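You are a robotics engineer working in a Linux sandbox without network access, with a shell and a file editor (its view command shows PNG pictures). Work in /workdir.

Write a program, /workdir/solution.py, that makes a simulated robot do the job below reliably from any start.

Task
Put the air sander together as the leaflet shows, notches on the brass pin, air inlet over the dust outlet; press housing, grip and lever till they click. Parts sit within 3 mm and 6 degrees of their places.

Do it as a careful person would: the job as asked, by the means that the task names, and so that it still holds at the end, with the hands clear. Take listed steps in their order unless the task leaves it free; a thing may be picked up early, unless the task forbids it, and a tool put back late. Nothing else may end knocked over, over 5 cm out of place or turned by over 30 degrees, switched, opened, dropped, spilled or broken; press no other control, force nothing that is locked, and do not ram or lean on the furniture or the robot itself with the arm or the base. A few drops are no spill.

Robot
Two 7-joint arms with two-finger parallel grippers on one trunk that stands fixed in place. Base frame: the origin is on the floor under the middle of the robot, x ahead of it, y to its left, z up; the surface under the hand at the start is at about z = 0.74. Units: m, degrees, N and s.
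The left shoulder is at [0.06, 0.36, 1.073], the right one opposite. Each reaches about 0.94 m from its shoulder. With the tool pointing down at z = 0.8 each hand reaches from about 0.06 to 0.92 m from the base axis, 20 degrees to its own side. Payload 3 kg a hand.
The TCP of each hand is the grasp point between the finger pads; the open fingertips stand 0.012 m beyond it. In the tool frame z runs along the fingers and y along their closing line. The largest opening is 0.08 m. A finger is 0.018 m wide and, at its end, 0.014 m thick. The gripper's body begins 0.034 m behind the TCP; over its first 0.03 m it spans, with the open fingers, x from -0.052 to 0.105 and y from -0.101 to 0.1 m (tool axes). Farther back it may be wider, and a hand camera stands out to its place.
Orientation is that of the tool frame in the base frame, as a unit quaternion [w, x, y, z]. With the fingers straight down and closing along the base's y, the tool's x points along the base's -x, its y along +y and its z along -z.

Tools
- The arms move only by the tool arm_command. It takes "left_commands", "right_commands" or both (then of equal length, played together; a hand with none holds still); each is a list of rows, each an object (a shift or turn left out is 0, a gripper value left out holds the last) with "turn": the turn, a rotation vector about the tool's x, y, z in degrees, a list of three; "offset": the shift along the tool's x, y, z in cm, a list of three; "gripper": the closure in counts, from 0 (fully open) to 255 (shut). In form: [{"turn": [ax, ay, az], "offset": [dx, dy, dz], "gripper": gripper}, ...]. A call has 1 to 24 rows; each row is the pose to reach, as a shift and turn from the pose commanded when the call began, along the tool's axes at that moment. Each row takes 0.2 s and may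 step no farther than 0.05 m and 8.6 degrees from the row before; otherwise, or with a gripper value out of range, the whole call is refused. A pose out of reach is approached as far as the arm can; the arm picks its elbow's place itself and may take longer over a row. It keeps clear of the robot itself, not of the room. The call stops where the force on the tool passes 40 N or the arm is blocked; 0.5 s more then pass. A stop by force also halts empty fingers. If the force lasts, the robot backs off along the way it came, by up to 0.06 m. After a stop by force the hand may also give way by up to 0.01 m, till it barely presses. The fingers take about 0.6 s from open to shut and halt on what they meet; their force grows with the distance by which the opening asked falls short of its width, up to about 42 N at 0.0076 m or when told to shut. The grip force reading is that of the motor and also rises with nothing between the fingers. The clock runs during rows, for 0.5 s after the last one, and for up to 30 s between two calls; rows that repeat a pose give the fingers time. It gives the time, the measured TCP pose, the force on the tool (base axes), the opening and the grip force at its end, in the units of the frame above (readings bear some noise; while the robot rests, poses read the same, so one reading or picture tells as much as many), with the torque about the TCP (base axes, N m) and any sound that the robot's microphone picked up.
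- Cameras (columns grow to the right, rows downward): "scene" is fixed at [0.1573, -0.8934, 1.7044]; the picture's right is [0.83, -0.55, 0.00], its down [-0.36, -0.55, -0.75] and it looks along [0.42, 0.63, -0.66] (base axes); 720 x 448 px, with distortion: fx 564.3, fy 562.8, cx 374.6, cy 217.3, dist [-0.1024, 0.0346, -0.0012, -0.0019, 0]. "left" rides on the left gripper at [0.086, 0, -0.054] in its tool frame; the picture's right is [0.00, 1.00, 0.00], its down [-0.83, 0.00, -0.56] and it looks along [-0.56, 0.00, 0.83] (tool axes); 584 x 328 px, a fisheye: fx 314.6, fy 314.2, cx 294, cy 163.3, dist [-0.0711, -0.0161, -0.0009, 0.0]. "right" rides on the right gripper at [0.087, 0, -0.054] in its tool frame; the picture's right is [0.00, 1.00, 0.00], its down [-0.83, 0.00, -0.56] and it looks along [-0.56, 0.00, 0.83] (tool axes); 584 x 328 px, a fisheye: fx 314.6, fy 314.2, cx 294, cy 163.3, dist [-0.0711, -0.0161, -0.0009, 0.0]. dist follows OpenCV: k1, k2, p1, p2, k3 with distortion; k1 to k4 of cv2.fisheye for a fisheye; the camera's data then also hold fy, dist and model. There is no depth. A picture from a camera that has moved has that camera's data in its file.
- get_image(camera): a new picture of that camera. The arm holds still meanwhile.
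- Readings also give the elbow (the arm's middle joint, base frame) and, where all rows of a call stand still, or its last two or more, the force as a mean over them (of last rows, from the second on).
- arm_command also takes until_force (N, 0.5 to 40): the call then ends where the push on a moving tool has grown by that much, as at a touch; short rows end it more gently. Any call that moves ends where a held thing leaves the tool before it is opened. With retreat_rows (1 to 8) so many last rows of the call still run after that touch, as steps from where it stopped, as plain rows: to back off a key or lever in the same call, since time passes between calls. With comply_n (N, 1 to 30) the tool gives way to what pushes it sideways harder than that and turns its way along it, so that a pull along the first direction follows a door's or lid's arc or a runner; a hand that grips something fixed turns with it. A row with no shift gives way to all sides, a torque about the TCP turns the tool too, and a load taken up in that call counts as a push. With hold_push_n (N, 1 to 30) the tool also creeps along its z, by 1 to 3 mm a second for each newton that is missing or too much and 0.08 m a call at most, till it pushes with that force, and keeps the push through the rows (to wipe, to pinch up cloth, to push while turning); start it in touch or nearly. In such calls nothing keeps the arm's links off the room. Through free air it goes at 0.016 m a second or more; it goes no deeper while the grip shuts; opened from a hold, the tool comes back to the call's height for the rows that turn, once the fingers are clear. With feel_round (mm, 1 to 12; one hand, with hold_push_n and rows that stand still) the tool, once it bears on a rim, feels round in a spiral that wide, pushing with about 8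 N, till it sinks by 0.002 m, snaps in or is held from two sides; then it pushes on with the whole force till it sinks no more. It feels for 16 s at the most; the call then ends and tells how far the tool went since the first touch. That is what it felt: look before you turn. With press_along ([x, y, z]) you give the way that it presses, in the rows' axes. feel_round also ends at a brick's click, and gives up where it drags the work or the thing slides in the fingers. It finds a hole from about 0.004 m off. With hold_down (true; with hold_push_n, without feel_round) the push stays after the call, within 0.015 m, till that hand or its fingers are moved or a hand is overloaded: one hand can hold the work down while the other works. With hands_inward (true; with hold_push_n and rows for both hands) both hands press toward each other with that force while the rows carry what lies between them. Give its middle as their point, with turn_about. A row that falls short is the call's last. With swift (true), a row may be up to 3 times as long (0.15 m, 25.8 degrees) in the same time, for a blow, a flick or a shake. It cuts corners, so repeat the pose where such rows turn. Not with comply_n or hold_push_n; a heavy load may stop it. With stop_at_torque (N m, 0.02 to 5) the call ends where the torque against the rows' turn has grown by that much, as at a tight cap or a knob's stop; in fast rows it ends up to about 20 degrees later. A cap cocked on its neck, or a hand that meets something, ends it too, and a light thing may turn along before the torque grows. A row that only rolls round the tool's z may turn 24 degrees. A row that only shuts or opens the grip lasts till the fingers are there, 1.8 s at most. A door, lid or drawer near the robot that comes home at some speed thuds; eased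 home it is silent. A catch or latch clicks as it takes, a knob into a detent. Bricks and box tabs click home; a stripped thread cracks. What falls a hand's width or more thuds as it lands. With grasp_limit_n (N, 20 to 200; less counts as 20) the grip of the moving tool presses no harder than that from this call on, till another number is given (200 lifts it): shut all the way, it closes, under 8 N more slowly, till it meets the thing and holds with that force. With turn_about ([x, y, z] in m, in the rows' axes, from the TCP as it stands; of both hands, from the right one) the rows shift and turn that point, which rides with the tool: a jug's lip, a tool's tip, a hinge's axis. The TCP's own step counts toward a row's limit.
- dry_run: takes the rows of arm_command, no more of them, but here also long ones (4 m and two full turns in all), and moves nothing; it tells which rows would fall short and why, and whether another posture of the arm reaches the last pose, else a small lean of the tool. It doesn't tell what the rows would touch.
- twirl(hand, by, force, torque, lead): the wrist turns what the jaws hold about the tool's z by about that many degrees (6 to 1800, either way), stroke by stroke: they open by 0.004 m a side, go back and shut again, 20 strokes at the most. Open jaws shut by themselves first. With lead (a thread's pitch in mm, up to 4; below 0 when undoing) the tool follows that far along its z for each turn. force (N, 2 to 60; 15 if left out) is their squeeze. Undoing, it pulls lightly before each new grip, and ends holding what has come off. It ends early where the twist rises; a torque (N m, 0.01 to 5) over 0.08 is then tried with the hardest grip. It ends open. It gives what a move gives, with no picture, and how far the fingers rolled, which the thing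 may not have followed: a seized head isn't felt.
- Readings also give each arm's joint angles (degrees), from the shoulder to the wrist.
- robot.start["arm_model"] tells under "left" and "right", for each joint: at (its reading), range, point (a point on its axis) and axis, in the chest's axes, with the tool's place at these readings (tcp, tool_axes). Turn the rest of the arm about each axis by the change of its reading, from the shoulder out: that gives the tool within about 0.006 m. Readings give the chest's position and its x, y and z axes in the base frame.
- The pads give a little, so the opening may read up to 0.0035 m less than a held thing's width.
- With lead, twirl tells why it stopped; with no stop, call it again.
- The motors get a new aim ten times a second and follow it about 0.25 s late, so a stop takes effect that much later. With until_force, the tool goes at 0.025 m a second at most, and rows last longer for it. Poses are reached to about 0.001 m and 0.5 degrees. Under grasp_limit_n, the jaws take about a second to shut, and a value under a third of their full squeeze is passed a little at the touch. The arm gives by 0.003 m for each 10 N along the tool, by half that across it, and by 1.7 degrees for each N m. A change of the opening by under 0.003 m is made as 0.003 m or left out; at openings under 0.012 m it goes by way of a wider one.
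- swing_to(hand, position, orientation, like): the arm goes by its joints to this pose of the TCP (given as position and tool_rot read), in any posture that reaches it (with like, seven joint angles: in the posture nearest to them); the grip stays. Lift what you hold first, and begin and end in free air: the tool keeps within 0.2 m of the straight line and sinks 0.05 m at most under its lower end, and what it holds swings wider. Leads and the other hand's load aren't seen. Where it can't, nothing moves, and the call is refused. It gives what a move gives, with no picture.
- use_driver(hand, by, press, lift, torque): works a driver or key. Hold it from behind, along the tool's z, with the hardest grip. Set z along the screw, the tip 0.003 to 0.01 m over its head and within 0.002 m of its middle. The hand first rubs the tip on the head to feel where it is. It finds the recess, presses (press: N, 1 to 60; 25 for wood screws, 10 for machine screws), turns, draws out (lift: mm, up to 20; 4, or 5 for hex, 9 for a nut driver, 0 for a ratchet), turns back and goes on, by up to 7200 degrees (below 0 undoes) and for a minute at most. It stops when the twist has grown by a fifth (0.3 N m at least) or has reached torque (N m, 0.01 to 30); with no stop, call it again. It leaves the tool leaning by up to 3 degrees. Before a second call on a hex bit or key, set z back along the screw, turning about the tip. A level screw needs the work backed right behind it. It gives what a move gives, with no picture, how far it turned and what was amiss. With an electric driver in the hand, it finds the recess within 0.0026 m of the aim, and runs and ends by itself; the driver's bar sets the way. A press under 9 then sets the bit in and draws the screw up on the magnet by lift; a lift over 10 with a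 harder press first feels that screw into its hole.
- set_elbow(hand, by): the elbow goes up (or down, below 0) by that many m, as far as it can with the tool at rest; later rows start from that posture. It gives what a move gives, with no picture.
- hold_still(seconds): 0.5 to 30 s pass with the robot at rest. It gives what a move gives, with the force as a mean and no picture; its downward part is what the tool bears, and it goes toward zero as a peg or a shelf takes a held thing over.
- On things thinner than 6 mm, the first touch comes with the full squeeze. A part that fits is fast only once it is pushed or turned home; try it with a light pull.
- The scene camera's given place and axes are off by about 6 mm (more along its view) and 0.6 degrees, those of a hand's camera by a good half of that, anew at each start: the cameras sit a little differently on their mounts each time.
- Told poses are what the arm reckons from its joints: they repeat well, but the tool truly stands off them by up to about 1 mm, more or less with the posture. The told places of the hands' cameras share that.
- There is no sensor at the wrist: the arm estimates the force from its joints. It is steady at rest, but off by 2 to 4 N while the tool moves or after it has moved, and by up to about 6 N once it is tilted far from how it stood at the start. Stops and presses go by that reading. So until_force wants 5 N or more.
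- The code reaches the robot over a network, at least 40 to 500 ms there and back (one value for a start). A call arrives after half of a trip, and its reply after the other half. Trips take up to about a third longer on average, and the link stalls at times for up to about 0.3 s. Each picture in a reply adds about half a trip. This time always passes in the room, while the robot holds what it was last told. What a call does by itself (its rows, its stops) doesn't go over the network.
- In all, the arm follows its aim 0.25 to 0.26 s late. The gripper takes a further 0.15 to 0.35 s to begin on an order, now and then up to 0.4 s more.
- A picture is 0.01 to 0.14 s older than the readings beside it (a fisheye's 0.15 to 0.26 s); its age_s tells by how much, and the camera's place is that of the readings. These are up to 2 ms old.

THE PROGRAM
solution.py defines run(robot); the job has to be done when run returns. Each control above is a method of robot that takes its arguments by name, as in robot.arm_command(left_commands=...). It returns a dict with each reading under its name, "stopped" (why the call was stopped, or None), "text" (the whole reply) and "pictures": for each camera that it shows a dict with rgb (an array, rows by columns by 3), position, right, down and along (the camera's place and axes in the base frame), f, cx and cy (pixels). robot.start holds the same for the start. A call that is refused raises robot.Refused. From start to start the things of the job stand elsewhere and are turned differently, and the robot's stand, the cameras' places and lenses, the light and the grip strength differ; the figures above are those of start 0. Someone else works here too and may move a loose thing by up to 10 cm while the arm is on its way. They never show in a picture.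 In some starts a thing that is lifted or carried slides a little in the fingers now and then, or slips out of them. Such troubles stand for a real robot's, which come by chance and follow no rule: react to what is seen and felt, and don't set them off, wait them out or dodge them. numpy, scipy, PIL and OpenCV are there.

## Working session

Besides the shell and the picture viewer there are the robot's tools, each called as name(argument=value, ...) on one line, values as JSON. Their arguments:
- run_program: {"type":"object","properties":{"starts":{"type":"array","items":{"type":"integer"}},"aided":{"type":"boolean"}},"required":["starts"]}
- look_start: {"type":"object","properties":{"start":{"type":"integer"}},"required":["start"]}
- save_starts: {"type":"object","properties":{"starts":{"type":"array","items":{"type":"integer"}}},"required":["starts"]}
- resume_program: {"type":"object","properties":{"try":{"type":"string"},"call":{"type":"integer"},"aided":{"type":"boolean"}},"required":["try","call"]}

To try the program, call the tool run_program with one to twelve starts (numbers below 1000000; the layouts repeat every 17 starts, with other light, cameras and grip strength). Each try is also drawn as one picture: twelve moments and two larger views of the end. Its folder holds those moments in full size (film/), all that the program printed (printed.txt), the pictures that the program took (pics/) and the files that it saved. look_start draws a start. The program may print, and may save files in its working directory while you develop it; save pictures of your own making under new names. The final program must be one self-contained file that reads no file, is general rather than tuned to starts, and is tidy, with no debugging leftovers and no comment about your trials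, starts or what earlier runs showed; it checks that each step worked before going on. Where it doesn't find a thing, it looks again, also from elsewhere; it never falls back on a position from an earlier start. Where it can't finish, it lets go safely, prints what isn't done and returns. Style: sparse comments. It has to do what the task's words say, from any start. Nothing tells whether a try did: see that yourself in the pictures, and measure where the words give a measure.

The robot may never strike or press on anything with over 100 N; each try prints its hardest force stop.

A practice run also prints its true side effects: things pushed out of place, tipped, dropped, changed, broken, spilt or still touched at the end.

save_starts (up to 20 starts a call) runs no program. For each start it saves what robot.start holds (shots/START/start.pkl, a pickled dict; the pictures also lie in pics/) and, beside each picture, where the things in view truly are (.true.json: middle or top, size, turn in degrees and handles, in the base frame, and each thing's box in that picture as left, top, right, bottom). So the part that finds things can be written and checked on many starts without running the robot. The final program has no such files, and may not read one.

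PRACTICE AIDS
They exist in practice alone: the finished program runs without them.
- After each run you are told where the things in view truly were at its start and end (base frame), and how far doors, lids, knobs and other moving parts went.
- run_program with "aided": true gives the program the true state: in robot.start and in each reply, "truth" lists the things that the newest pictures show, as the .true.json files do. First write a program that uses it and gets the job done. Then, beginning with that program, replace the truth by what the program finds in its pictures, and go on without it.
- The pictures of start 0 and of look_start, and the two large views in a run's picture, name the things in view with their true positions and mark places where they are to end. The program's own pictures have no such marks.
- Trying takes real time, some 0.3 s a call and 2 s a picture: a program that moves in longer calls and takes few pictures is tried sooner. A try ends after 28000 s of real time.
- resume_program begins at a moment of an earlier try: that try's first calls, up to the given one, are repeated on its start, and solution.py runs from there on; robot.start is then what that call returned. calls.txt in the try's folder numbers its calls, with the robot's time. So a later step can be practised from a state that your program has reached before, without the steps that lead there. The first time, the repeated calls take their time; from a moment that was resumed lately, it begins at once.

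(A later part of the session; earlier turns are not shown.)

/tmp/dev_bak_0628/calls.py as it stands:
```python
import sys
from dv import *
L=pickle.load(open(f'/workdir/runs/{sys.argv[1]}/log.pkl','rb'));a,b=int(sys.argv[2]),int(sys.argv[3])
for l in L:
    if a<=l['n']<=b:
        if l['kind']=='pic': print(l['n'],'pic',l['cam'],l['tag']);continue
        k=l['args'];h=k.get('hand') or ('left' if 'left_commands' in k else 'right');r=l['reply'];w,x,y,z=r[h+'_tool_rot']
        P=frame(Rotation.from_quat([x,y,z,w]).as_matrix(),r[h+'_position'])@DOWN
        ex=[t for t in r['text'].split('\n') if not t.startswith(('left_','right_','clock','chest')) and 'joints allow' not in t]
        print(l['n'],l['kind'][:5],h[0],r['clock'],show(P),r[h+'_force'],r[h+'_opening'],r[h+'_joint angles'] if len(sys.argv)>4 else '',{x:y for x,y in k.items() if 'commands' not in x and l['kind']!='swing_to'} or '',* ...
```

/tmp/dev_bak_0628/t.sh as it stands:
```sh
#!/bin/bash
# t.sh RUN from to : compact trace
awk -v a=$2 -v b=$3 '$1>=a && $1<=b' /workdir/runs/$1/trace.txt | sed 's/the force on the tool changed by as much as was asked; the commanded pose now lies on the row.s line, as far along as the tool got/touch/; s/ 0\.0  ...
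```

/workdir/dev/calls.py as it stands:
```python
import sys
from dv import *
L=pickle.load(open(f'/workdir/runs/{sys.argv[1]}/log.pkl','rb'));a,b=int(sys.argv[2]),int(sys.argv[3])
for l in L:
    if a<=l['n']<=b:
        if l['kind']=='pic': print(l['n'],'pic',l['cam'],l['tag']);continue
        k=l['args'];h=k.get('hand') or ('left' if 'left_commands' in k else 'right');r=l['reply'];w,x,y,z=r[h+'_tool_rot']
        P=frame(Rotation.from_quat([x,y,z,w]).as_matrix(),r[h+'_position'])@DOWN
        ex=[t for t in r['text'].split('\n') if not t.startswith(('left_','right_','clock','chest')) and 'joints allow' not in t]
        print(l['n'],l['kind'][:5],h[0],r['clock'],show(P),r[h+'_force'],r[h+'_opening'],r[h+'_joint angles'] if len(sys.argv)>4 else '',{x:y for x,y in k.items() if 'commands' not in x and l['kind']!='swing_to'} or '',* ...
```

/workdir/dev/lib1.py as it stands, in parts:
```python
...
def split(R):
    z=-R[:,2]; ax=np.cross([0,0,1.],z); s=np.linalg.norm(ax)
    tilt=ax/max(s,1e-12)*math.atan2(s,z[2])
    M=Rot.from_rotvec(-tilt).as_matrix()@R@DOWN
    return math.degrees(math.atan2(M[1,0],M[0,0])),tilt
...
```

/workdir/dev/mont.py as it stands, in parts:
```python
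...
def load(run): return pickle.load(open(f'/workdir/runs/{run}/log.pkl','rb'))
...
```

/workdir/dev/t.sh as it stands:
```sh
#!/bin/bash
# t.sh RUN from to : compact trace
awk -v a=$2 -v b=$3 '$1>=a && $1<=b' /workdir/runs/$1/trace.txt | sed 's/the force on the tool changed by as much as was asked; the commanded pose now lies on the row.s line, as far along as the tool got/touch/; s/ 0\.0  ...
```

```bash
cd /workdir/dev; cat m3_parts.py; sed -n 95,148p m1_geom.py
```

```text
# ---------------------------------------------------------------- the parts
# Sizes are in mm. A part's frame has its origin on its axis at its underside; x points
# away from the notch, along the dust outlet or air inlet, and to the lever's plug end.

HEIGHTS = {'base': 40, 'plate': 10, 'rotor': 25.5, 'cylinder': 26, 'vane': 25, 'bearing': 9, 'housing': 65,
           'grip': 18, 'lever': 22.2, 'stand': 14.7}
PIN_TOP = 85.5
SHAFT_TOP = 97.0
SLOT_YAWS = (0, 72, -72, 144, -144)
POCKET_XS = (0, -40, 40, -80, 80)
POCKETS = [shift(x * MM, 0, 6.3 * MM) for x in POCKET_XS]

OUTLET = pipe(10.3, (40, 0, 27.6), (85.9, 0, 27.6))
PIN = lathe((1.6, 42), (1.6, PIN_TOP - 3), (0.4, PIN_TOP)) - (22 * MM, 0, 0)
SHAFT = lathe((4.2, 40), (4.2, SHAFT_TOP))
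NIPPLE = pipe(6, (60, 0, 39), (86, 0, 39))


def lever_slab(z, inset=0.0):
    ends = ((-62 + inset, 12.9 - inset), (7.8 - inset, 10.2 - inset))
    return np.array([[x, side * half, z] for x, half in ends for side in (-1, 1)]) * MM


SOLIDS = {
    'base': [lathe((62.5, 0), (55, 13), (45, 28), (33, 40)), OUTLET, SHAFT, PIN],
    'plate': [lathe((24, 0), (24, 10))],
    'rotor': [lathe((17, 0), (17, 25.5))],
    'cylinder': [lathe((24, 0), (24, 26))],
    'vane': [block((-4.9, 4.9), (-1.4, 1.4), (0, 25))],
    'bearing': [lathe((12, 0), (12, 9))],
    'housing': [lathe((28.5, 0), (28.5, 53)), lathe((25.7, 50), (25.7, 61), (23.2, 65)),
                block((25, 62.3), (-13.1, 13.1), (28.6, 48)), block((38.2, 60.4), (-12, 12), (45, 68)), NIPPLE],
    'grip': [lathe((29.5, 1), (29.5, 12), (28.5, 14.4), (25, 18))],
    'lever': [np.vstack([lever_slab(13.8), lever_slab(19.3), lever_slab(22.2, 2.7)]),
              block((-7.1, 7.1), (-8, 8), (0, 16))],
    'stand': [block(np.linspace(-101, 101, 41), np.linspace(-23.5, 23.5, 9), (0, 6)),
              *(block(x + np.linspace(-9.5, 9.5, 5), (-6, 0, 6), (6, 10, 14.7)) for x in POCKET_XS)],
}

SKINS = {kind: np.vstack([skin(solid) for solid in solids]) for kind, solids in SOLIDS.items()}

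# Only the faces of these parts have a colour of their own; their sides mirror the mat.
FACES = {'plate': ring(23.9, 9.5), 'bearing': ring(10.2, 9)}


def near_side(edges, eye, slack=0.2):
    towards = eye - edges[:, :3]
    return edges[(towards * edges[:, 6:9]).sum(1) > -slack * towards[:, 2]]


def outlet_edges(eye):
    outlet = outline([OUTLET], eye, DARK)
    return outlet[outlet[:, 0] > 68 * MM]


def pointer_edges(eye):
    return np.vstack([outlet_edges(eye), outline([PIN], eye, YELLOW, spacing=3)])


def base_edges(eye):
    skirt = np.vstack([circle_edge(62.5, 1.8, YELLOW, count=120), circle_edge(54.85, 12.3, NOT_YELLOW, count=120)])
    return np.vstack([near_side(skirt[skirt[:, 6] < 0.85], eye), outlet_edges(eye)])


def bare_base_edges(eye):
    return np.vstack([base_edges(eye), circle_edge(23.55, 40, BRIGHT)])


def notch_edges(z):
    return np.vstack([line_edge((-23.3, side * 2.4, z), (-20.2, side * 2.4, z), (0, -side, 0), STEEL, 4)
                      for side in (-1, 1)] + [line_edge((-19.7, -1.6, z), (-19.7, 1.6, z), (-1, 0, 0), STEEL, 3)])


def rim_edges(z):
    rim = circle_edge(23.9, z, GREY)
    return rim[rim[:, 6] > -0.985]


def plate_edges(eye):
    return np.vstack([rim_edges(9.3), notch_edges(10), circle_edge(11.4, 10, DARK, count=24)])


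def cylinder_edges(eye):
    return np.vstack([rim_edges(25.5), notch_edges(26), circle_edge(19.6, 25.5, STEEL, x=1.9, inward=True)])


def slot_edges(z=25.5):
    sides = np.vstack([line_edge((7.8, side * 1.75, z), (16, side * 1.75, z), (0, -side, 0), CREAM, 7)
                       for side in (-1, 1)])
    return np.vstack([moved(turn(yaw), sides) for yaw in SLOT_YAWS])


def rotor_edges(eye):
    rim = circle_edge(17, 25.5, CREAM, count=60)
    return np.vstack([rim[np.abs(wrap(np.arange(60) * 6.0, 72)) > 10], slot_edges()])


def bearing_edges(eye):
    return np.vstack([circle_edge(10.2, 9, RED, count=36), circle_edge(6.75, 9, RED, inward=True, count=24)])


def vane_edges(eye, above=19):
    """The top of a standing vane; its short edges count more, as only they fix it lengthwise."""
    edges = outline([block((-4.7, 4.7), (-1.4, 1.4), (0, 25))], eye, RED, spacing=1.0)
    if abs(eye[0]) > abs(eye[1]):
        end = math.copysign(1, eye[0])
        edges = np.vstack([edges, line_edge((4.7 * end, -1.2, 25), (4.7 * end, 1.2, 25), (end, 0, 0), CREAM, 3)])
    edges = edges[edges[:, 2] > above * MM]
    return np.repeat(edges, 1 + 2 * (np.abs(edges[:, 4]) > 0.9), axis=0)


def vane_tip_edges(eye):
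    """The lower end of a vane that hangs edge-on below the fingers."""
    end = math.copysign(4.4, eye[0])
    sides = [line_edge((end, side * 1.4, 1.2), (end, side * 1.4, 9), (0, side, 0), RED, 10) for side in (-1, 1)]
    return np.vstack([*sides, line_edge((end, -1, 0.5), (end, 1, 0.5), (0, 0, -1), RED, 8)])


def socket_edges():
    corners = [(41.8, -8.4), (56.8, -8.4), (56.8, 8.4), (41.8, 8.4)]
    inward = [(0, 1, 0), (-1, 0, 0), (0, -1, 0), (1, 0, 0)]
    return np.vstack([line_edge((*corners[k], 68), (*corners[k - 3], 68), inward[k], PALE, 10)[1:-1]
                      for k in range(4)])


def housing_edges(eye):
    edges = outline(SOLIDS['housing'], eye, TEAL)
    return np.vstack([edges[edges[:, 0] < 62.5 * MM], socket_edges()])


def grip_edges(eye):
    return outline(SOLIDS['grip'], eye, DARK)


def lever_edges(eye):
    return outline(SOLIDS['lever'], eye, RED)


def stand_edges(eye):
    return outline(SOLIDS['stand'][:1], eye, BLUE, spacing=3)


def held_edges(kind, eye):
    """The edges that show while a part hangs in the fingers."""
    edges = EDGES[kind](eye)
    if kind in ('plate', 'rotor', 'cylinder', 'bearing'):
        sides = outline(SOLIDS[kind], eye, CREAM if kind == 'rotor' else DARK)
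        edges = np.vstack([edges, sides[sides[:, 2] < (HEIGHTS[kind] - 2) * MM]])
    return edges


def fitted_edges(kind, first, eye):
    """The edges that show once a part is on the sander."""
    edges = EDGES[kind](eye)
    if first:
        edges[edges[:, 12] > 0, 9:] = STEEL
    return edges


def silhouette(kind, eye):
    """The edges that show however a part lies."""
    cue = {'vane': RED, 'lever': RED, 'housing': TEAL, 'rotor': CREAM}.get(kind, DARK)
    edges = outline(SOLIDS[kind][:4], eye, cue, spacing=1.0 if kind == 'vane' else 2.0)
    if kind in FACES:
        face = circle_edge(23.9, 9.3, GREY) if kind == 'plate' else bearing_edges(eye)
        edges = np.vstack([face, edges[edges[:, 2] < 2 * MM]])
    return edges


EDGES = {'base': base_edges, 'plate': plate_edges, 'rotor': rotor_edges, 'cylinder': cylinder_edges,
         'vane': vane_edges, 'bearing': bearing_edges, 'housing': housing_edges, 'grip': grip_edges,
         'lever': lever_edges, 'stand': stand_edges}


# A hand's frame is its tool frame flipped by DOWN: z points up the fingers, x away from the camera.
DOWN = frame(np.diag([-1.0, 1.0, -1.0]))


def ring(radius, z, count=48, x=0.0):
    """A level circle given in mm, as points in m."""
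    a = np.arange(count) * 2 * np.pi / count
    return np.stack([x + radius * np.cos(a), radius * np.sin(a), np.full(count, z)], 1) * MM


def lathe(*profile):
    return np.vstack([ring(radius, z) for radius, z in profile])


def block(xs, ys, zs):
    return np.array([[x, y, z] for x in xs for y in ys for z in zs]) * MM


def pipe(radius, start, end, count=24):
    start, end = np.array(start, float), np.array(end, float)
    axis = unit(end - start)
    u = unit(np.cross([0, 1, 0], axis))
    a = np.arange(count)[:, None] * 2 * np.pi / count
    rim = radius * (np.cos(a) * u + np.sin(a) * np.cross(axis, u))
    return np.vstack([start + rim, end + rim]) * MM



def skin(solid, step=5 * MM):
    """Points spread over the surface of a convex solid."""
    planes = ConvexHull(solid).equations
    axes = [np.linspace(low, high, 2 + int((high - low) / step)) for low, high in zip(solid.min(0), solid.max(0))]
    grid = np.stack(np.meshgrid(*axes), -1).reshape(-1, 3)
    heights = grid @ planes[:, :3].T + planes[:, 3]
    surface = grid - heights.max(1)[:, None] * planes[heights.argmax(1), :3]
    return np.vstack([solid[::1 + len(solid) // 60], surface[np.abs(heights.max(1)) < 0.45 * step]])


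def by_cost(options, *costs):
    """Yields (option, sum of its costs), the least first; a later cost is worked out only once it matters."""
    options = list(options)
    queue = [(0.0, 0, index) for index in range(len(options))]
    while queue:
        total, stage, index = heapq.heappop(queue)
        if stage == len(costs):
            yield options[index], total
        elif (total := total + costs[stage](options[index])) < math.inf:
            heapq.heappush(queue, (total, stage + 1, index))


def cheapest(options, *costs):
    return next(by_cost(options, *costs), (None, math.inf))
```

```bash
cd /workdir/dev; ./t.sh 022_start15 215 460 170 | grep -v "relocate\|locate " | head -60; echo ======; ./t.sh 022_start16 170 330 170 | head -80
```

```text
 222 = follow_hunches -> False
 222 > survey 
 249 = survey -> <6>
 249 > follow_hunches rotor <9>
 249 hunches rotor [[906, 264, 773], [776, -287, 756], [331, 270, 773], [332, -343, 751], [344, 318, 773], [254, -288, 747]]
 249 > inspect rotor[906.27 276.71 773.10 | 0.0 0.0 90.0]
 257 > inspect rotor[775.75 -274.54 755.58 | 0.0 0.0 90.0]
 275 > inspect rotor[331.38 282.74 772.51 | 0.0 0.0 90.0]
 284 X inspect FellShort('the left arm fell short')
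 284 X follow_hunches FellShort('the left arm fell short')
 284 X search FellShort('the left arm fell short')
 284 X find FellShort('the left arm fell short')
 284 X advance FellShort('the left arm fell short')
 284 > advance rotor
 284 > inspect rotor[331.38 282.74 772.51 | 0.0 0.0 90.0]
 285 REFUSED swing_to it found no way there; nothing moved
 289 X inspect FellShort('the left arm fell short')
 289 X find FellShort('the left arm fell short')
 289 X advance FellShort('the left arm fell short')
 289 > advance rotor
 289 > inspect rotor[331.38 282.74 772.51 | 0.0 0.0 90.0]
 290 REFUSED swing_to it found no way there; nothing moved
 293 X inspect FellShort('the left arm fell short')
 293 X find FellShort('the left arm fell short')
 293 X advance FellShort('the left arm fell short')
 293 > advance rotor
 293 > inspect rotor[331.38 282.74 772.51 | 0.0 0.0 90.0]
 302 REFUSED swing_to it found no way there; nothing moved
 304 X inspect FellShort('the left arm fell short')
 304 X find FellShort('the left arm fell short')
 304 X advance FellShort('the left arm fell short')
 304 > advance rotor
 304 > inspect rotor[331.38 282.74 772.51 | 0.0 0.0 90.0]
 312 REFUSED swing_to it found no way there; nothing moved
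 316 X inspect FellShort('the left arm fell short')
 316 X find FellShort('the left arm fell short')
 316 X advance FellShort('the left arm fell short')
 316 > advance rotor
 316 > inspect rotor[331.38 282.74 772.51 | 0.0 0.0 90.0]
 328 > search rotor
 330 REFUSED swing_to it found no way there; nothing moved
 332 X search FellShort('the left arm fell short')
 332 X find FellShort('the left arm fell short')
 332 X advance FellShort('the left arm fell short')
 332 > advance rotor
 332 > search rotor
 332 REFUSED swing_to it found no way there; nothing moved
 334 X search FellShort('the left arm fell short')
 334 X find FellShort('the left arm fell short')
 334 X advance FellShort('the left arm fell short')
 334 > advance rotor
 334 > search rotor
 341 REFUSED swing_to it found no way there; nothing moved
 343 X search FellShort('the left arm fell short')
 343 X find FellShort('the left arm fell short')
 343 X advance FellShort('the left arm fell short')
 343 > advance rotor
 343 > search rotor
 357 > follow_hunches rotor (view346 view349 view357)
 357 hunches rotor [[328, -18, 768], [277, 25, 767], [274, 497, 767], [783, -313, 746]]
======
 174 = lower 1.50 13 -> 1.21
 176 > advance rotor
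 176 > examine rotor
 177 fit base_edges view177 d [0.05 0.01 0.00 | 0.0] 1.00
 177 fit fitted_edges view177 d [0.03 0.20 -0.15 | -0.4 -0.0 -0.1] 0.99
 177 = examine -> [611.83 -80.36 789.85 | -91.0 -0.0 -0.1]
 177 > advance cylinder
 177 > inspect cylinder[496.22 -101.66 740.00 | 57.5]
 182 settle cylinder -> ([493.25 -100.64 740.00 | 56.3] 0.92)
 182 notch view182 -> ([493.25 -100.64 740.00 | 56.3] 1.35)
 182 > pick cylinder[493.25 -100.64 740.00 | 56.3] left Grip([0.00 0.00 24.00 | -40.0] w47/68 c3.9 0)
 192 settle cylinder -> ([493.77 -100.21 740.00 | 56.7] 0.93)
 195 = lower 2.50 7 [ 0 0 1000] -> -0.05
 197 fit cylinder_edges view197 d [0.33 0.03 0.00 | -0.1] 0.86
 198 > insert left cylinder 0
 202 ! heard: thud
 203 CHAOS drop cylinder [605.34 -81.00 940.00 | -122.9 0.0 -0.1]
 203 X aim_point Dropped('the cylinder has slipped out of the fingers')
 203 X insert Dropped('the cylinder has slipped out of the fingers')
 203 X advance Dropped('the cylinder has slipped out of the fingers')
 203 > advance cylinder
 203 > examine cylinder
 206 fit base_edges view206 d [0.50 0.03 0.00 | -0.4] 1.00
 206 fit fitted_edges view206 d [-0.01 0.02 1.96 | -0.2 1.3 0.8] 0.20
 210 fit base_edges view210 d [-0.20 0.09 0.00 | -0.1] 0.91
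 210 fit fitted_edges view210 d [-0.01 0.02 0.17 | -0.0 -0.1 -0.6] 0.17
 214 fit base_edges view214 d [0.26 0.06 0.00 | 0.1] 1.00
 214 fit fitted_edges view214 d [0.23 0.10 0.88 | 0.1 3.1 -0.9] 0.20
 214 > search cylinder
 231 > follow_hunches cylinder (view219 view222 view231)
 231 hunches cylinder [[635, -115, 793], [257, -107, 753], [973, 427, 746]]
 231 > inspect cylinder[635.30 -101.86 793.42 | 0.0 0.0 90.0]
 238 > relocate cylinder[635.30 -101.86 793.42 | 0.0 0.0 90.0] (view234 view238)
 238 locate cylinder -> ([655.89 -89.69 808.90 | -20.6 0.0 180.0] 0.20)
 238 = relocate -> False
 242 > relocate cylinder[635.30 -101.86 793.42 | 0.0 0.0 90.0] (view238 view242)
 242 locate cylinder -> ([611.70 -90.39 824.98 | -27.4 0.0 180.0] 0.62)
 242 = relocate -> False
 242 > inspect cylinder[257.16 -93.52 752.85 | 0.0 0.0 90.0]
 253 > relocate cylinder[257.16 -93.52 752.85 | 0.0 0.0 90.0] (view249 view253)
 253 locate cylinder -> ([209.15 -81.82 781.08 | -0.4 0.0 90.0] 0.12)
 253 = relocate -> False
 257 > relocate cylinder[257.16 -93.52 752.85 | 0.0 0.0 90.0] (view253 view257)
 257 locate cylinder -> ([252.29 -34.04 766.18 | 32.3 0.0 90.0] 0.00)
 257 = relocate -> False
 257 > inspect cylinder[973.01 439.80 746.36 | 0.0 0.0 90.0]
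 267 > inspect cylinder[624.81 -80.90 815.00 | -91.0 0.0 90.0]
 278 > relocate cylinder[624.81 -80.90 815.00 | -91.0 0.0 90.0] (view274 view278)
 278 locate cylinder -> ([644.59 -136.75 793.11 | 71.5 -28.7 -160.1] 0.23)
 278 = relocate -> False
 288 > relocate cylinder[624.81 -80.90 815.00 | -91.0 0.0 90.0] (view278 view288)
 288 locate cylinder -> ([634.59 -80.83 793.98 | -131.7] 0.22)
 288 = relocate -> False
 288 = follow_hunches -> False
 288 > survey 
 314 = survey -> <6>
 314 > follow_hunches cylinder <9>
 314 hunches cylinder [[616, -99, 818], [880, 144, 776], [953, 409, 771], [250, -79, 762], [821, 673, 787], [247, 633, 746]]
 314 > inspect cylinder[615.97 -85.73 818.23 | 0.0 0.0 90.0]
 323 > relocate cylinder[615.97 -85.73 818.23 | 0.0 0.0 90.0] (view319 view323)
 323 locate cylinder -> ([659.16 -120.24 791.77 | -47.9 0.0 90.0] 0.19)
 323 = relocate -> False
```

```bash
cd /workdir/dev; python3 pics.py 2.2 4 022_start16:206,210,214,234,238,242,274,278; cp a.png b.png; python3 pics.py 2.2 4 022_start7:176,180,184,257,261,265,381,385; python3 - <<'E'
import cv2,numpy as np
a=cv2.imread('a.png');b=cv2.imread('b.png');cv2.imwrite('a.png',np.vstack([b,a]))
E
./t.sh 022_start15 275 300 200; python3 calls.py 022_start15 277 292 j | cut -c1-260
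```

```text
 275 > relocate rotor[775.75 -274.54 755.58 | 0.0 0.0 90.0] (view271 view275)
 275 locate rotor -> (None 0.00)
 275 = relocate -> False
 275 > inspect rotor[331.38 282.74 772.51 | 0.0 0.0 90.0]
 284 X inspect FellShort('the left arm fell short')
 284 X follow_hunches FellShort('the left arm fell short')
 284 X search FellShort('the left arm fell short')
 284 X find FellShort('the left arm fell short')
 284 X advance FellShort('the left arm fell short')
 284 > advance rotor
 284 > inspect rotor[331.38 282.74 772.51 | 0.0 0.0 90.0]
 285 REFUSED swing_to it found no way there; nothing moved
 289 X inspect FellShort('the left arm fell short')
 289 X find FellShort('the left arm fell short')
 289 X advance FellShort('the left arm fell short')
 289 > advance rotor
 289 > inspect rotor[331.38 282.74 772.51 | 0.0 0.0 90.0]
 290 REFUSED swing_to it found no way there; nothing moved
 293 X inspect FellShort('the left arm fell short')
 293 X find FellShort('the left arm fell short')
 293 X advance FellShort('the left arm fell short')
 293 > advance rotor
 293 > inspect rotor[331.38 282.74 772.51 | 0.0 0.0 90.0]
277 swing r 433.6 [692.00 -368.50 966.70 | 91.3 0.0 -0.3] [-0.3, 0.3, 0.1] 0.08 [-1.0, 20.4, 0.2, 106.9, -0.1, 52.5, -92.0] 
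278 swing r 435.0 [574.50 -413.80 995.00 | 60.1 0.1 -0.2] [0.8, -0.1, 1.1] 0.08 [-1.6, 0.2, -4.3, 130.4, -0.2, 49.4, -65.8] 
279 swing r 436.4 [458.10 -458.80 1023.90 | 29.0 -0.0 0.1] [0.5, 0.0, 0.5] 0.08 [-13.2, -20.5, -0.7, 147.8, -0.2, 52.7, -42.6] 
280 swing r 437.8 [350.30 -499.20 1050.40 | 0.1 -0.0 0.1] [0.1, 0.2, -0.4] 0.08 [-25.3, -40.6, -0.4, 158.8, -0.2, 61.8, -25.6] 
281 swing l 439.2 [316.50 381.00 991.90 | 0.2 -0.2 0.1] [-0.6, -0.5, -1.7] 0.08 [-21.7, -54.9, 20.4, 173.8, 19.0, 60.6, -19.0] 
282 swing l 441.5 [286.90 269.80 939.60 | 0.2 0.1 0.2] [0.0, 1.5, 0.6] 0.08 [-35.1, -98.8, 71.4, 173.7, 72.2, 100.7, -28.9] 
283 arm_c l 442.4 [289.00 268.50 930.40 | 0.1 0.3 0.2] [-0.7, -0.4, 0.8] 0.08 [-35.1, -98.7, 74.0, 173.7, 74.8, 100.5, -28.9]  left hand out of reach, approached as far as the arm can: row 2 (row 2: joint 2, 4 at its end (1 is at the shoulder); short by 0.011 
284 arm_c l 443.6 [289.40 268.30 922.20 | 0.1 0.8 0.2] [-1.1, -0.8, -0.9] 0.08 [-35.3, -98.7, 76.2, 173.8, 76.6, 100.7, -29.1]  left hand out of reach, approached as far as the arm can: row 2 (row 2: joint 2, 4 at its end (1 is at the shoulder); short by 0.01 
285 arm_c l 444.6 [289.70 268.20 938.70 | 0.2 0.7 0.3] [-1.2, 0.5, -2.0] 0.08 [-35.5, -95.8, 71.2, 172.9, 71.4, 98.6, -28.7] 
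286 arm_c l 446.4 [293.90 292.50 939.00 | -30.2 0.4 0.0] [0.4, -1.6, -1.9] 0.08 [-40.7, -98.6, 71.5, 173.7, 72.2, 100.7, -64.9] 
287 arm_c l 447.2 [294.00 292.40 939.40 | -30.2 0.4 0.0] [-0.1, -1.8, -1.9] 0.08 [-40.7, -98.6, 71.4, 173.7, 72.1, 100.7, -64.9]  left hand out of reach, approached as far as the arm can: row 1 (row 1: joint 2, 4 at its end (1 is at the shoulder); short by 0.0
288 arm_c l 448.2 [296.10 291.90 931.30 | -30.2 0.3 -0.1] [-0.9, 1.5, -2.2] 0.08 [-40.8, -98.8, 73.8, 173.7, 74.4, 100.7, -64.9]  left hand out of reach, approached as far as the arm can: row 2 (row 2: joint 2, 4 at its end (1 is at the shoulder); short by 0.0
289 arm_c l 449.2 [296.80 291.30 923.60 | -30.3 0.9 -0.2] [-0.9, 0.6, -1.1] 0.08 [-40.9, -98.6, 75.8, 173.7, 76.1, 100.7, -65.0]  left hand out of reach, approached as far as the arm can: row 2 (row 2: joint 2, 4 at its end (1 is at the shoulder); short by 0.0
290 arm_c l 450.3 [297.10 291.50 938.90 | -30.3 0.8 -0.2] [0.2, 0.9, -1.7] 0.08 [-41.1, -95.7, 71.0, 173.0, 71.2, 98.5, -64.6] 
291 arm_c l 452.0 [308.50 310.20 938.80 | -59.7 0.0 0.0] [-2.2, -0.2, -1.4] 0.08 [-41.5, -82.7, 67.3, 173.4, 66.6, 85.3, -95.1] 
292 arm_c l 453.2 [308.30 310.00 916.60 | -59.6 0.1 -0.1] [-0.3, -2.5, 0.7] 0.08 [-45.1, -94.6, 77.1, 173.6, 77.6, 96.0, -98.4]  left hand out of reach, approached as far as the arm can: row 3 (row 3: the arm would meet the robot's body; short by 0.007 m and 0
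```

View /workdir/dev/a.png

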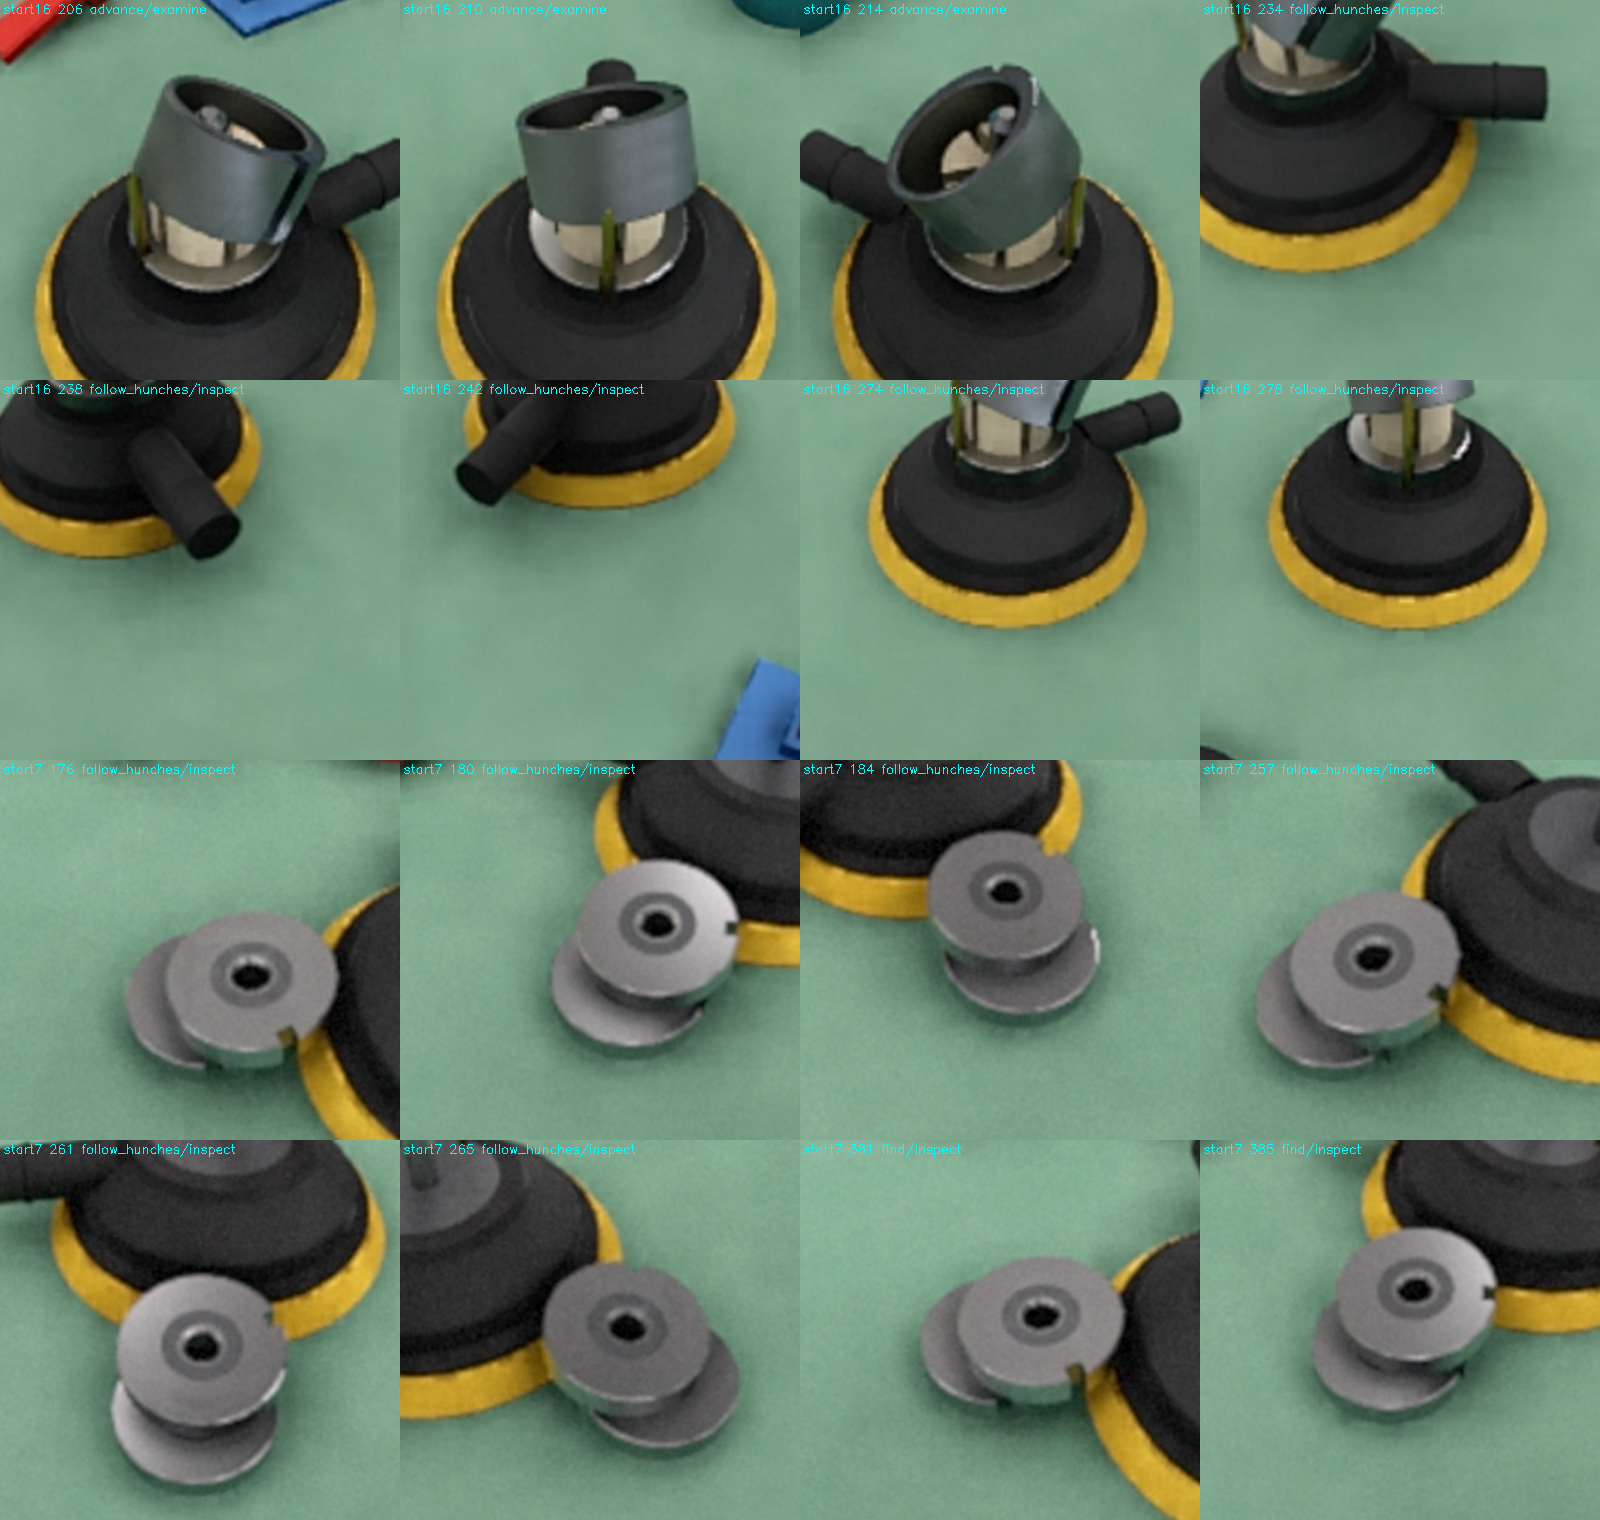

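```bash
cd /workdir/dev; cat slips.py; for r in ../runs/*; do if [ -f $r/trace.txt ]; then grep -H "X advance Dropped\|CHAOS" $r/trace.txt | awk -v r=$(basename $r) '{print r, $0}' | cut -c1-150 | sed 's/..\/runs\/[^:]*://' ; fi; done | awk '/CHAOS/{c=$2; next} {if ($2!=c) print}'
```

```text
import sys,pickle,numpy as np,glob
for run in sys.argv[1:]:
    L=pickle.load(open(f'{run}/log.pkl','rb'));last=None
    for i,l in enumerate(L):
        if l['kind']=='pic': continue
        r=l['reply'];k=l['args'];h=k.get('hand') or ('left' if 'left_commands' in k else 'right')
        if r['stopped'] and 'left the tool' in r['stopped'] and not any('gripper' in x for x in k.get(h+'_commands',[])):
            p=np.array(r[h+'_position']);after=None
            prev=[m for m in L[:i] if m['kind']!='pic'][-1]['reply']
            w=prev[h+'_opening']*1e3
            name='rotor vane' if w<12 else None
            seen=[]
            for m in L[i:i+80]:
                if m['kind']=='pic' and m.get('truth'):
                    seen=[t for t in m['truth'] if np.linalg.norm(np.array(t['centre'][:2])-p[:2])<.08 and (t['name']==name if name else t['name'] not in('rotor vane','sander base'))]
                    if seen: break
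            print(run.split('/')[-1],l['n'],l['tag'],l['kind'][:5],f'w{w:.0f}',p.round(3),'thud' in r['text'],[(t['name'][:9],t['centre'],t['tilt']) for t in seen if name is None or t['tilt']>3 or t['centre'][2]<.757 or t['centre'][2]>.805])
017_start10  336  X advance Dropped('the vane has slipped out of the fingers')
017_start11  608  X advance Dropped('the vane has slipped out of the fingers')
017_start13  203  X advance Dropped('the vane has slipped out of the fingers')
017_start13  580  X advance Dropped('the vane has slipped out of the fingers')
017_start13  673  X advance Dropped('the vane has slipped out of the fingers')
017_start15  280  X advance Dropped('the vane has slipped out of the fingers')
017_start3  187  X advance Dropped('the cylinder has slipped out of the fingers')
017_start3  307  X advance Dropped('the cylinder has slipped out of the fingers')
017_start7  443  X advance Dropped('the vane has slipped out of the fingers')
017_start7  560  X advance Dropped('the bearing has slipped out of the fingers')
018_start10  420  X advance Dropped('the bearing has slipped out of the fingers')
018_start10  672  X advance Dropped('the housing has slipped out of the fingers')
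020_start15  637  X advance Dropped('the plate has slipped out of the fingers')
020_start15  729  X advance Dropped('the bearing has slipped out of the fingers')
020_start15  995  X advance Dropped('the lever has slipped out of the fingers')
020_start15 1123  X advance Dropped('the lever has slipped out of the fingers')
020_start15 1157  X advance Dropped('the lever has slipped out of the fingers')
020_start16  530  X advance Dropped('the housing has slipped out of the fingers')
020_start16  995  X advance Dropped('the grip has slipped out of the fingers')
020_start7  270  X advance Dropped('the vane has slipped out of the fingers')
020_start7  816  X advance Dropped('the grip has slipped out of the fingers')
020_start7  933  X advance Dropped('the lever has slipped out of the fingers')
020_start9  244  X advance Dropped('the cylinder has slipped out of the fingers')
020_start9  507  X advance Dropped('the plate has slipped out of the fingers')
020_start9 1014  X advance Dropped('the housing has slipped out of the fingers')
020_start9 1083  X advance Dropped('the housing has slipped out of the fingers')
022_start13  347  X advance Dropped('the vane has slipped out of the fingers')
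```

```bash
cd /workdir/dev; cat > slips2.py <<'E'
import sys,pickle,numpy as np,re
run=sys.argv[1]
L=pickle.load(open(f'{run}/log.pkl','rb'))
M=[l for l in L if l['kind']!='pic']
for i,l in enumerate(M):
    r=l['reply'];k=l['args'];h=k.get('hand') or ('left' if 'left_commands' in k else 'right')
    if r['stopped'] and 'left the tool' in r['stopped'] and not any('gripper' in x for x in k.get(h+'_commands',[])):
        p=np.array(r[h+'_position']);prev=M[i-1]['reply'];w=prev[h+'_opening']*1e3
        j=i-1
        while j>0 and abs(M[j-1]['reply'][h+'_opening']*1e3-w)<2: j-=1
        g=M[j]['reply'];p0=np.array(g[h+'_position'])
        base=[m for m in L if m['kind']=='pic' and m['n']<l['n'] and m.get('base') is not None][-1]['base']
        print(run.split('/')[-1],l['n'],l['tag'][-22:],l['kind'][:5],f'w{w:.0f} t+{r["clock"]-g["clock"]:.1f} z{(p[2]-.74)*1e3:.0f} from pick {np.linalg.norm((p-p0)[:2])*1e3:.0f} to base {np.linalg.norm(p[:2]-base[:2,3])*1e3:.0f}','thud' in r['text'])
E
for r in ../runs/01[0-8]_* ../runs/020* ../runs/022*; do [ -f $r/log.pkl ] && python3 slips2.py $r 2>/dev/null; done
```

```text
015_start3 245 insert/aim_point swing w47 t+6.2 z203 from pick 72 to base 139 True
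015_start3 467 insert/aim_point swing w2 t+6.5 z200 from pick 131 to base 274 True
017_start10 336 advance/pick arm_c w2 t+2.0 z70 from pick 1 to base 230 False
017_start10 962 work/put_aside arm_c w58 t+77.4 z77 from pick 227 to base 227 False
017_start11 608 insert/aim_point swing w2 t+6.6 z201 from pick 62 to base 171 True
017_start13 203 insert/aim_point arm_c w2 t+3.6 z116 from pick 0 to base 164 False
017_start13 580 insert/aim_point swing w2 t+10.8 z201 from pick 388 to base 46 True
017_start13 673 advance/pick arm_c w2 t+2.1 z76 from pick 1 to base 289 False
017_start15 280 insert/aim_point swing w2 t+8.2 z200 from pick 188 to base 98 True
017_start3 187 insert/aim_point arm_c w47 t+5.3 z201 from pick 1 to base 223 True
017_start3 307 insert/aim_point arm_c w47 t+5.1 z179 from pick 0 to base 219 False
017_start7 443 insert/aim_point arm_c w2 t+3.6 z110 from pick 1 to base 222 False
017_start7 560 insert/aim_point arm_c w23 t+4.2 z95 from pick 0 to base 277 False
017_start9 949 work/put_aside swing w2 t+103.7 z200 from pick 40 to base 186 True
017_start9 1087 work/put_aside swing w2 t+106.9 z201 from pick 478 to base 180 True
018_start10 420 advance/pick arm_c w22 t+2.1 z54 from pick 0 to base 374 False
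018_start10 672 advance/put_aside arm_c w57 t+12.2 z43 from pick 41 to base 545 False
020_start15 637 insert/aim_point arm_c w47 t+3.6 z95 from pick 1 to base 184 False
020_start15 729 insert/aim_point arm_c w23 t+4.8 z158 from pick 0 to base 222 False
020_start15 995 advance/put_aside arm_c w70 t+4.6 z91 from pick 27 to base 403 False
020_start15 1123 advance/put_aside arm_c w70 t+13.0 z172 from pick 9 to base 447 True
020_start15 1157 advance/pick arm_c w69 t+1.7 z50 from pick 12 to base 448 False
020_start16 299 work/put_aside arm_c w2 t+22.1 z79 from pick 461 to base 226 True
020_start16 530 insert/aim_point swing w57 t+6.5 z202 from pick 77 to base 181 True
020_start16 995 insert/lower arm_c w54 t+15.8 z118 from pick 1 to base 1 False
020_start16 1139 insert/aim_point swing w21 t+7.9 z200 from pick 51 to base 186 True
020_start7 270 advance/pick arm_c w2 t+2.3 z77 from pick 0 to base 315 False
020_start7 816 insert/aim_point swing w55 t+7.2 z202 from pick 105 to base 301 True
020_start7 933 insert/aim_point arm_c w21 t+5.5 z195 from pick 19 to base 195 True
020_start9 244 insert/aim_point arm_c w47 t+4.9 z179 from pick 0 to base 94 False
020_start9 507 advance/pick arm_c w47 t+2.2 z56 from pick 0 to base 250 False
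020_start9 1014 advance/put_aside swing w57 t+8.4 z201 from pick 22 to base 362 False
020_start9 1083 advance/put_aside swing w57 t+10.9 z201 from pick 36 to base 369 False
022_start13 347 advance/pick arm_c w2 t+2.4 z77 from pick 0 to base 190 False
```

```bash
cd /workdir/runs; for r in 020_* 022_*; do echo $r $(stat -c %y $r/pics/$(ls $r/pics | head -1) | cut -c12-19) $(stat -c %y $r/printed.txt | cut -c12-19) $(tail -1 $r/printed.txt) $(ls $r/pics | grep -c png); done; ls 022_start7; df -h /workdir | tail -1; cat ../dev/tail_dev.py
```

```text
020_start11 00:00:00 05:20:20 calls 805 clock 1377.7 127
020_start12 00:00:00 05:23:25 calls 1003 clock 1675.5 196
020_start13 00:00:00 05:09:47 calls 476 clock 749.8 110
020_start15 00:00:00 05:28:55 calls 1270 clock 2133.1 212
020_start16 00:00:00 05:32:11 calls 1193 clock 2303.8 220
020_start7 00:00:00 05:27:45 calls 1271 clock 2172.0 236
020_start8 00:00:00 05:32:22 calls 1549 clock 2522.9 292
020_start9 00:00:00 05:24:16 calls 1109 clock 1853.5 170
022_start13 00:00:00 08:15:35 calls 885 clock 1493.3 169
022_start15 00:00:00 08:04:33 calls 436 clock 683.1 84
022_start16 00:00:00 08:11:20 calls 699 clock 1307.8 133
022_start7 00:00:00 08:26:24 calls 1425 clock 2492.8 294
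calls.txt
film
film.png
log.pkl
pics
printed.txt
solution.py
trace.txt
/dev/vda        252G  7.9G   74G  10% /


# ================= development wrapper
import pickle, time, os, traceback, sys, functools
np.set_printoptions(suppress=True, linewidth=200, precision=2)
def show(p):
    import warnings;warnings.simplefilter('ignore')
    e=Rotation.from_matrix(p[:3,:3]).as_euler('ZYX',degrees=True)
    return f'[{p[0,3]*1e3:.2f} {p[1,3]*1e3:.2f} {p[2,3]*1e3:.2f} | {e[0]:.1f} {e[1]:.1f} {e[2]:.1f}]'
SPY=[None];JOB=[None];DEPTH=[];TRACE=[]
def note(*a):
    TRACE.append(f'{SPY[0].n:4d} '+' '*len(DEPTH)+' '.join(str(x) for x in a))
def brief(x):
    if isinstance(x,np.ndarray): return show(x) if x.shape==(4,4) else str(np.round(x*1e3).astype(int)) if x.size<8 else 'arr'
    if isinstance(x,Arm): return x.side
    if isinstance(x,Step): return x.name
    if isinstance(x,Thing): return x.kind+show(x.pose)
    if isinstance(x,Grip): return f'Grip({show(x.pick)} w{x.width:.0f}/{x.opening:.0f} c{x.cost:.1f} {x.twirl})'
    if isinstance(x,Load): return 'Load'+show(x.held)
    if isinstance(x,View): return f'view{getattr(x,"n","")}'
    if isinstance(x,float): return f'{x:.2f}'
    if isinstance(x,(tuple,list)): return '('+' '.join(brief(y) for y in x[:4])+')' if len(x)<5 else f'<{len(x)}>'
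    if callable(x): return getattr(getattr(x,'func',x),'__name__','f')
    return str(x)[:40]
class Spy:
    def __init__(s,robot):
        s.r=robot;s.start=robot.start;s.Refused=robot.Refused;s.log=[];s.n=0;s.last={k:v for k,v in robot.start.items() if k not in('pictures','truth','arm_model')}
    def __getattr__(s,name):
        f=getattr(s.r,name)
        def g(**k):
            try: o=f(**k)
            except s.Refused as e: note('  REFUSED',name,str(e)[:150]);raise
            s.n+=1;tag='/'.join(DEPTH[-2:])
            if name=='get_image':
                arm=[a for a in JOB[0].arms if a.side==k['camera']] if JOB[0] else []
                s.log.append(dict(kind='pic',n=s.n,tag=tag,cam=k['camera'],pic=o['pictures'][k['camera']],truth=o.get('truth'),state=s.last,mounting=arm[0].mounting if arm else np.zeros(6),dz=arm[0].height_error if arm else 0,
                                  base=JOB[0].base,stack=list(JOB[0].stack),load=(arm[0].load.kind,arm[0].load.held) if arm and arm[0].load else None,stand=JOB[0].stand,loose=[(t.kind,t.pose) for t in JOB[0].loose]))
            else:
                s.last={a:b for a,b in o.items() if a not in('pictures','truth')}
                s.log.append(dict(kind=name,n=s.n,tag=tag,args=k,reply=s.last))
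                heard=re.findall(r'heard:[^\n]*',o['text'])
                if o['stopped'] or heard: note('  !',o['stopped'] or '',*heard)
            return o
        return g
    def save(s):
        pickle.dump(s.log,open('log.pkl','wb'));open('trace.txt','w').write('\n'.join(TRACE)+'\n')
def traced(f,name,method,quiet=False):
    @functools.wraps(f)
    def g(*a,**k):
        args=' '.join(brief(x) for x in a[method:])
        if not quiet: note('>',name,args)
        DEPTH.append(name)
        try: r=f(*a,**k)
        except Exception as e:
            DEPTH.pop();note('X',name,repr(e));raise
        DEPTH.pop()
        if r is not None or quiet: note('=',name,args if quiet else '','->',brief(r))
        return r
    return g
for _c in (Bench,Job):
  for _n,_f in list(vars(_c).items()):
    if callable(_f) and _n not in('__init__','hardship','stack_solids','sander_solids','loose_solids','posts','lookalikes','on_stand','pockets','pocket_of','screened','move_stand','update_stand','index_of','confirm','align_rotor','on_axis','grasp','obstacles','park','cross','travel','views_of','on_sander','best_grip','persist','vacated','missing','letdowns','seat_of','way_to_take','empty_hands','suspect','map_bench','update','close_on','is_on','refit','locate_base'): setattr(_c,_n,traced(_f,_n,1))
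Arm.lower=traced(Arm.lower,'lower',2,True)
_fit=fit
def fit(shape,pose,views,*a,**k):
    p,s=_fit(shape,pose,views,*a,**k)
    if sys._getframe(1).f_code.co_name not in('settle','locate','find_stand','<listcomp>') : note('  fit',brief(shape),brief(views[0]),'d',show(inverse(pose)@p),f'{s:.2f}')
    return p,s
def _outer(f,name):
    def g(*a,**k):
        r=f(*a,**k)
        if sys._getframe(1).f_code.co_name not in('settle','detect','vacated','<genexpr>'): note('  ',name,brief(a[0]),'->',brief(r))
        return r
    return g
_hunches=hunches
def hunches(*a):
    r=_hunches(*a);note('  hunches',a[0],[np.round(x*1e3).astype(int).tolist() for x in r[:6]]);return r
settle=_outer(settle,'settle');find_notch=_outer(find_notch,'notch');locate=_outer(locate,'locate');in_slot=_outer(in_slot,'in_slot');vane_foot=_outer(vane_foot,'foot')
_look=Arm.look
def look(self):
    v=_look(self);v.n=SPY[0].n;return v
Arm.look=look
_init=Job.__init__
def init(self,robot):
    _init(self,robot);JOB[0]=self
Job.__init__=init
_run=run
def run(robot):
    SPY[0]=spy=Spy(robot)
    try: _run(spy)
    except Exception: print('CRASH',traceback.format_exc()[-500:])
    print('calls',spy.n,'clock',spy.last['clock']);spy.save()
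```

```bash
cd /workdir/dev; cat > tilts.py <<'E'
import sys,pickle,numpy as np
run=sys.argv[1];L=pickle.load(open(f'{run}/log.pkl','rb'));seen={}
for l in L:
    if l['kind']=='pic' and l.get('truth'):
        for t in l['truth']:
            if t['tilt']>8 and (len(sys.argv)<3 or any(s in t['name'] for s in sys.argv[2:])): seen.setdefault((t['name'],tuple(np.round(np.array(t['centre'])*200)*5),round(t['tilt']/3)*3),[]).append(l['n'])
for k,v in seen.items(): print(run.split('/')[-1],k[0],[int(x) for x in k[1]],k[2],v[0],v[-1],len(v))
E
for r in ../runs/01[5-8]_* ../runs/020* ../runs/022*; do [ -f $r/log.pkl ] && python3 tilts.py $r plate bearing rotor\ \  slotted cylinder 2>/dev/null; done; python3 - <<'E'
import json,glob
f=sorted(glob.glob('/workdir/shots/0/pics/*.true.json'))[0];d=json.load(open(f));print(str(d)[:900])
E
```

```text
015_start3 end plate [495, 105, 830] 9 164 164 1
015_start3 end plate [500, 105, 840] 9 173 173 1
015_start3 end plate [500, 105, 840] 12 175 208 3
015_start3 end plate [495, 105, 835] 9 188 202 3
015_start3 end plate [495, 105, 840] 9 193 200 2
015_start3 end plate [495, 105, 835] 15 210 210 1
015_start3 end plate [500, 105, 845] 12 216 216 1
015_start3 end plate [500, 105, 835] 18 218 218 1
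017_start3 motor cylinder [495, 110, 885] 12 251 260 2
017_start3 motor cylinder [495, 110, 885] 18 267 276 2
020_start13 slotted rotor [410, -245, 755] 90 177 471 70
020_start15 end plate [630, -45, 745] 180 106 598 78
020_start15 motor cylinder [695, 20, 885] 30 269 269 1
020_start15 end plate [635, -45, 745] 180 603 603 1
020_start16 motor cylinder [395, -80, 755] 180 171 196 7
020_start16 motor cylinder [615, -80, 885] 180 203 203 1
020_start16 motor cylinder [615, -80, 805] 180 211 1182 175
020_start7 slotted rotor [625, 210, 755] 180 146 171 7
020_start7 slotted rotor [610, 185, 755] 180 207 207 1
020_start7 slotted rotor [520, -10, 895] 180 214 214 1
020_start7 slotted rotor [520, -10, 805] 180 221 1269 188
020_start8 motor cylinder [505, 95, 755] 180 255 280 7
020_start8 motor cylinder [625, 40, 885] 180 286 286 1
020_start8 motor cylinder [625, 40, 805] 180 293 967 107
020_start8 motor cylinder [630, 40, 805] 180 982 1547 125
022_start13 slotted rotor [580, -170, 755] 180 137 164 7
022_start13 slotted rotor [510, -300, 755] 90 173 213 11
022_start13 slotted rotor [535, 190, 755] 180 257 257 1
022_start13 slotted rotor [595, -30, 895] 180 264 264 1
022_start13 slotted rotor [590, -30, 805] 180 271 879 115
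022_start13 ball bearing [290, 655, 10] 90 607 607 1
022_start13 ball bearing [340, 660, 10] 90 610 879 60
022_start16 motor cylinder [610, -85, 815] 33 206 695 91
022_start7 end plate [525, 75, 750] 15 111 144 9
{'time_s': 0.0, 'things': [{'name': 'sander base', 'centre': [0.656, -0.051, 0.788], 'size': [0.148, 0.125, 0.097], 'yaw': -99.0, 'tilt': 0, 'foot_top_z': [0.74, 0.837], 'box': [41, 100, 120, 184]}, {'name': 'end plate', 'centre': [0.563, 0.099, 0.745], 'size': [0.048, 0.048, 0.01], 'yaw': -100.0, 'tilt': 0, 'foot_top_z': [0.74, 0.75], 'box': [126, 51, 168, 95]}, {'name': 'end plate', 'centre': [0.541, 0.342, 0.745], 'size': [0.048, 0.048, 0.01], 'yaw': 62.0, 'tilt': 0, 'foot_top_z': [0.74, 0.75], 'box': [330, 24, 378, 69]}, {'name': 'motor cylinder', 'centre': [0.654, 0.23, 0.753], 'size': [0.048, 0.048, 0.026], 'yaw': -79.0, 'tilt': 0, 'foot_top_z': [0.74, 0.766], 'box': [233, 117, 276, 162]}, {'name': 'slotted rotor', 'centre': [0.746, 0.102, 0.753], 'size': [0.034, 0.034, 0.026], 'yaw': -36.0, 'tilt': 0, 'foot_top_z': [0.74, 0.766], 'box': [160, 182, 186, 212]}, {'name': 'rotor vane'
```

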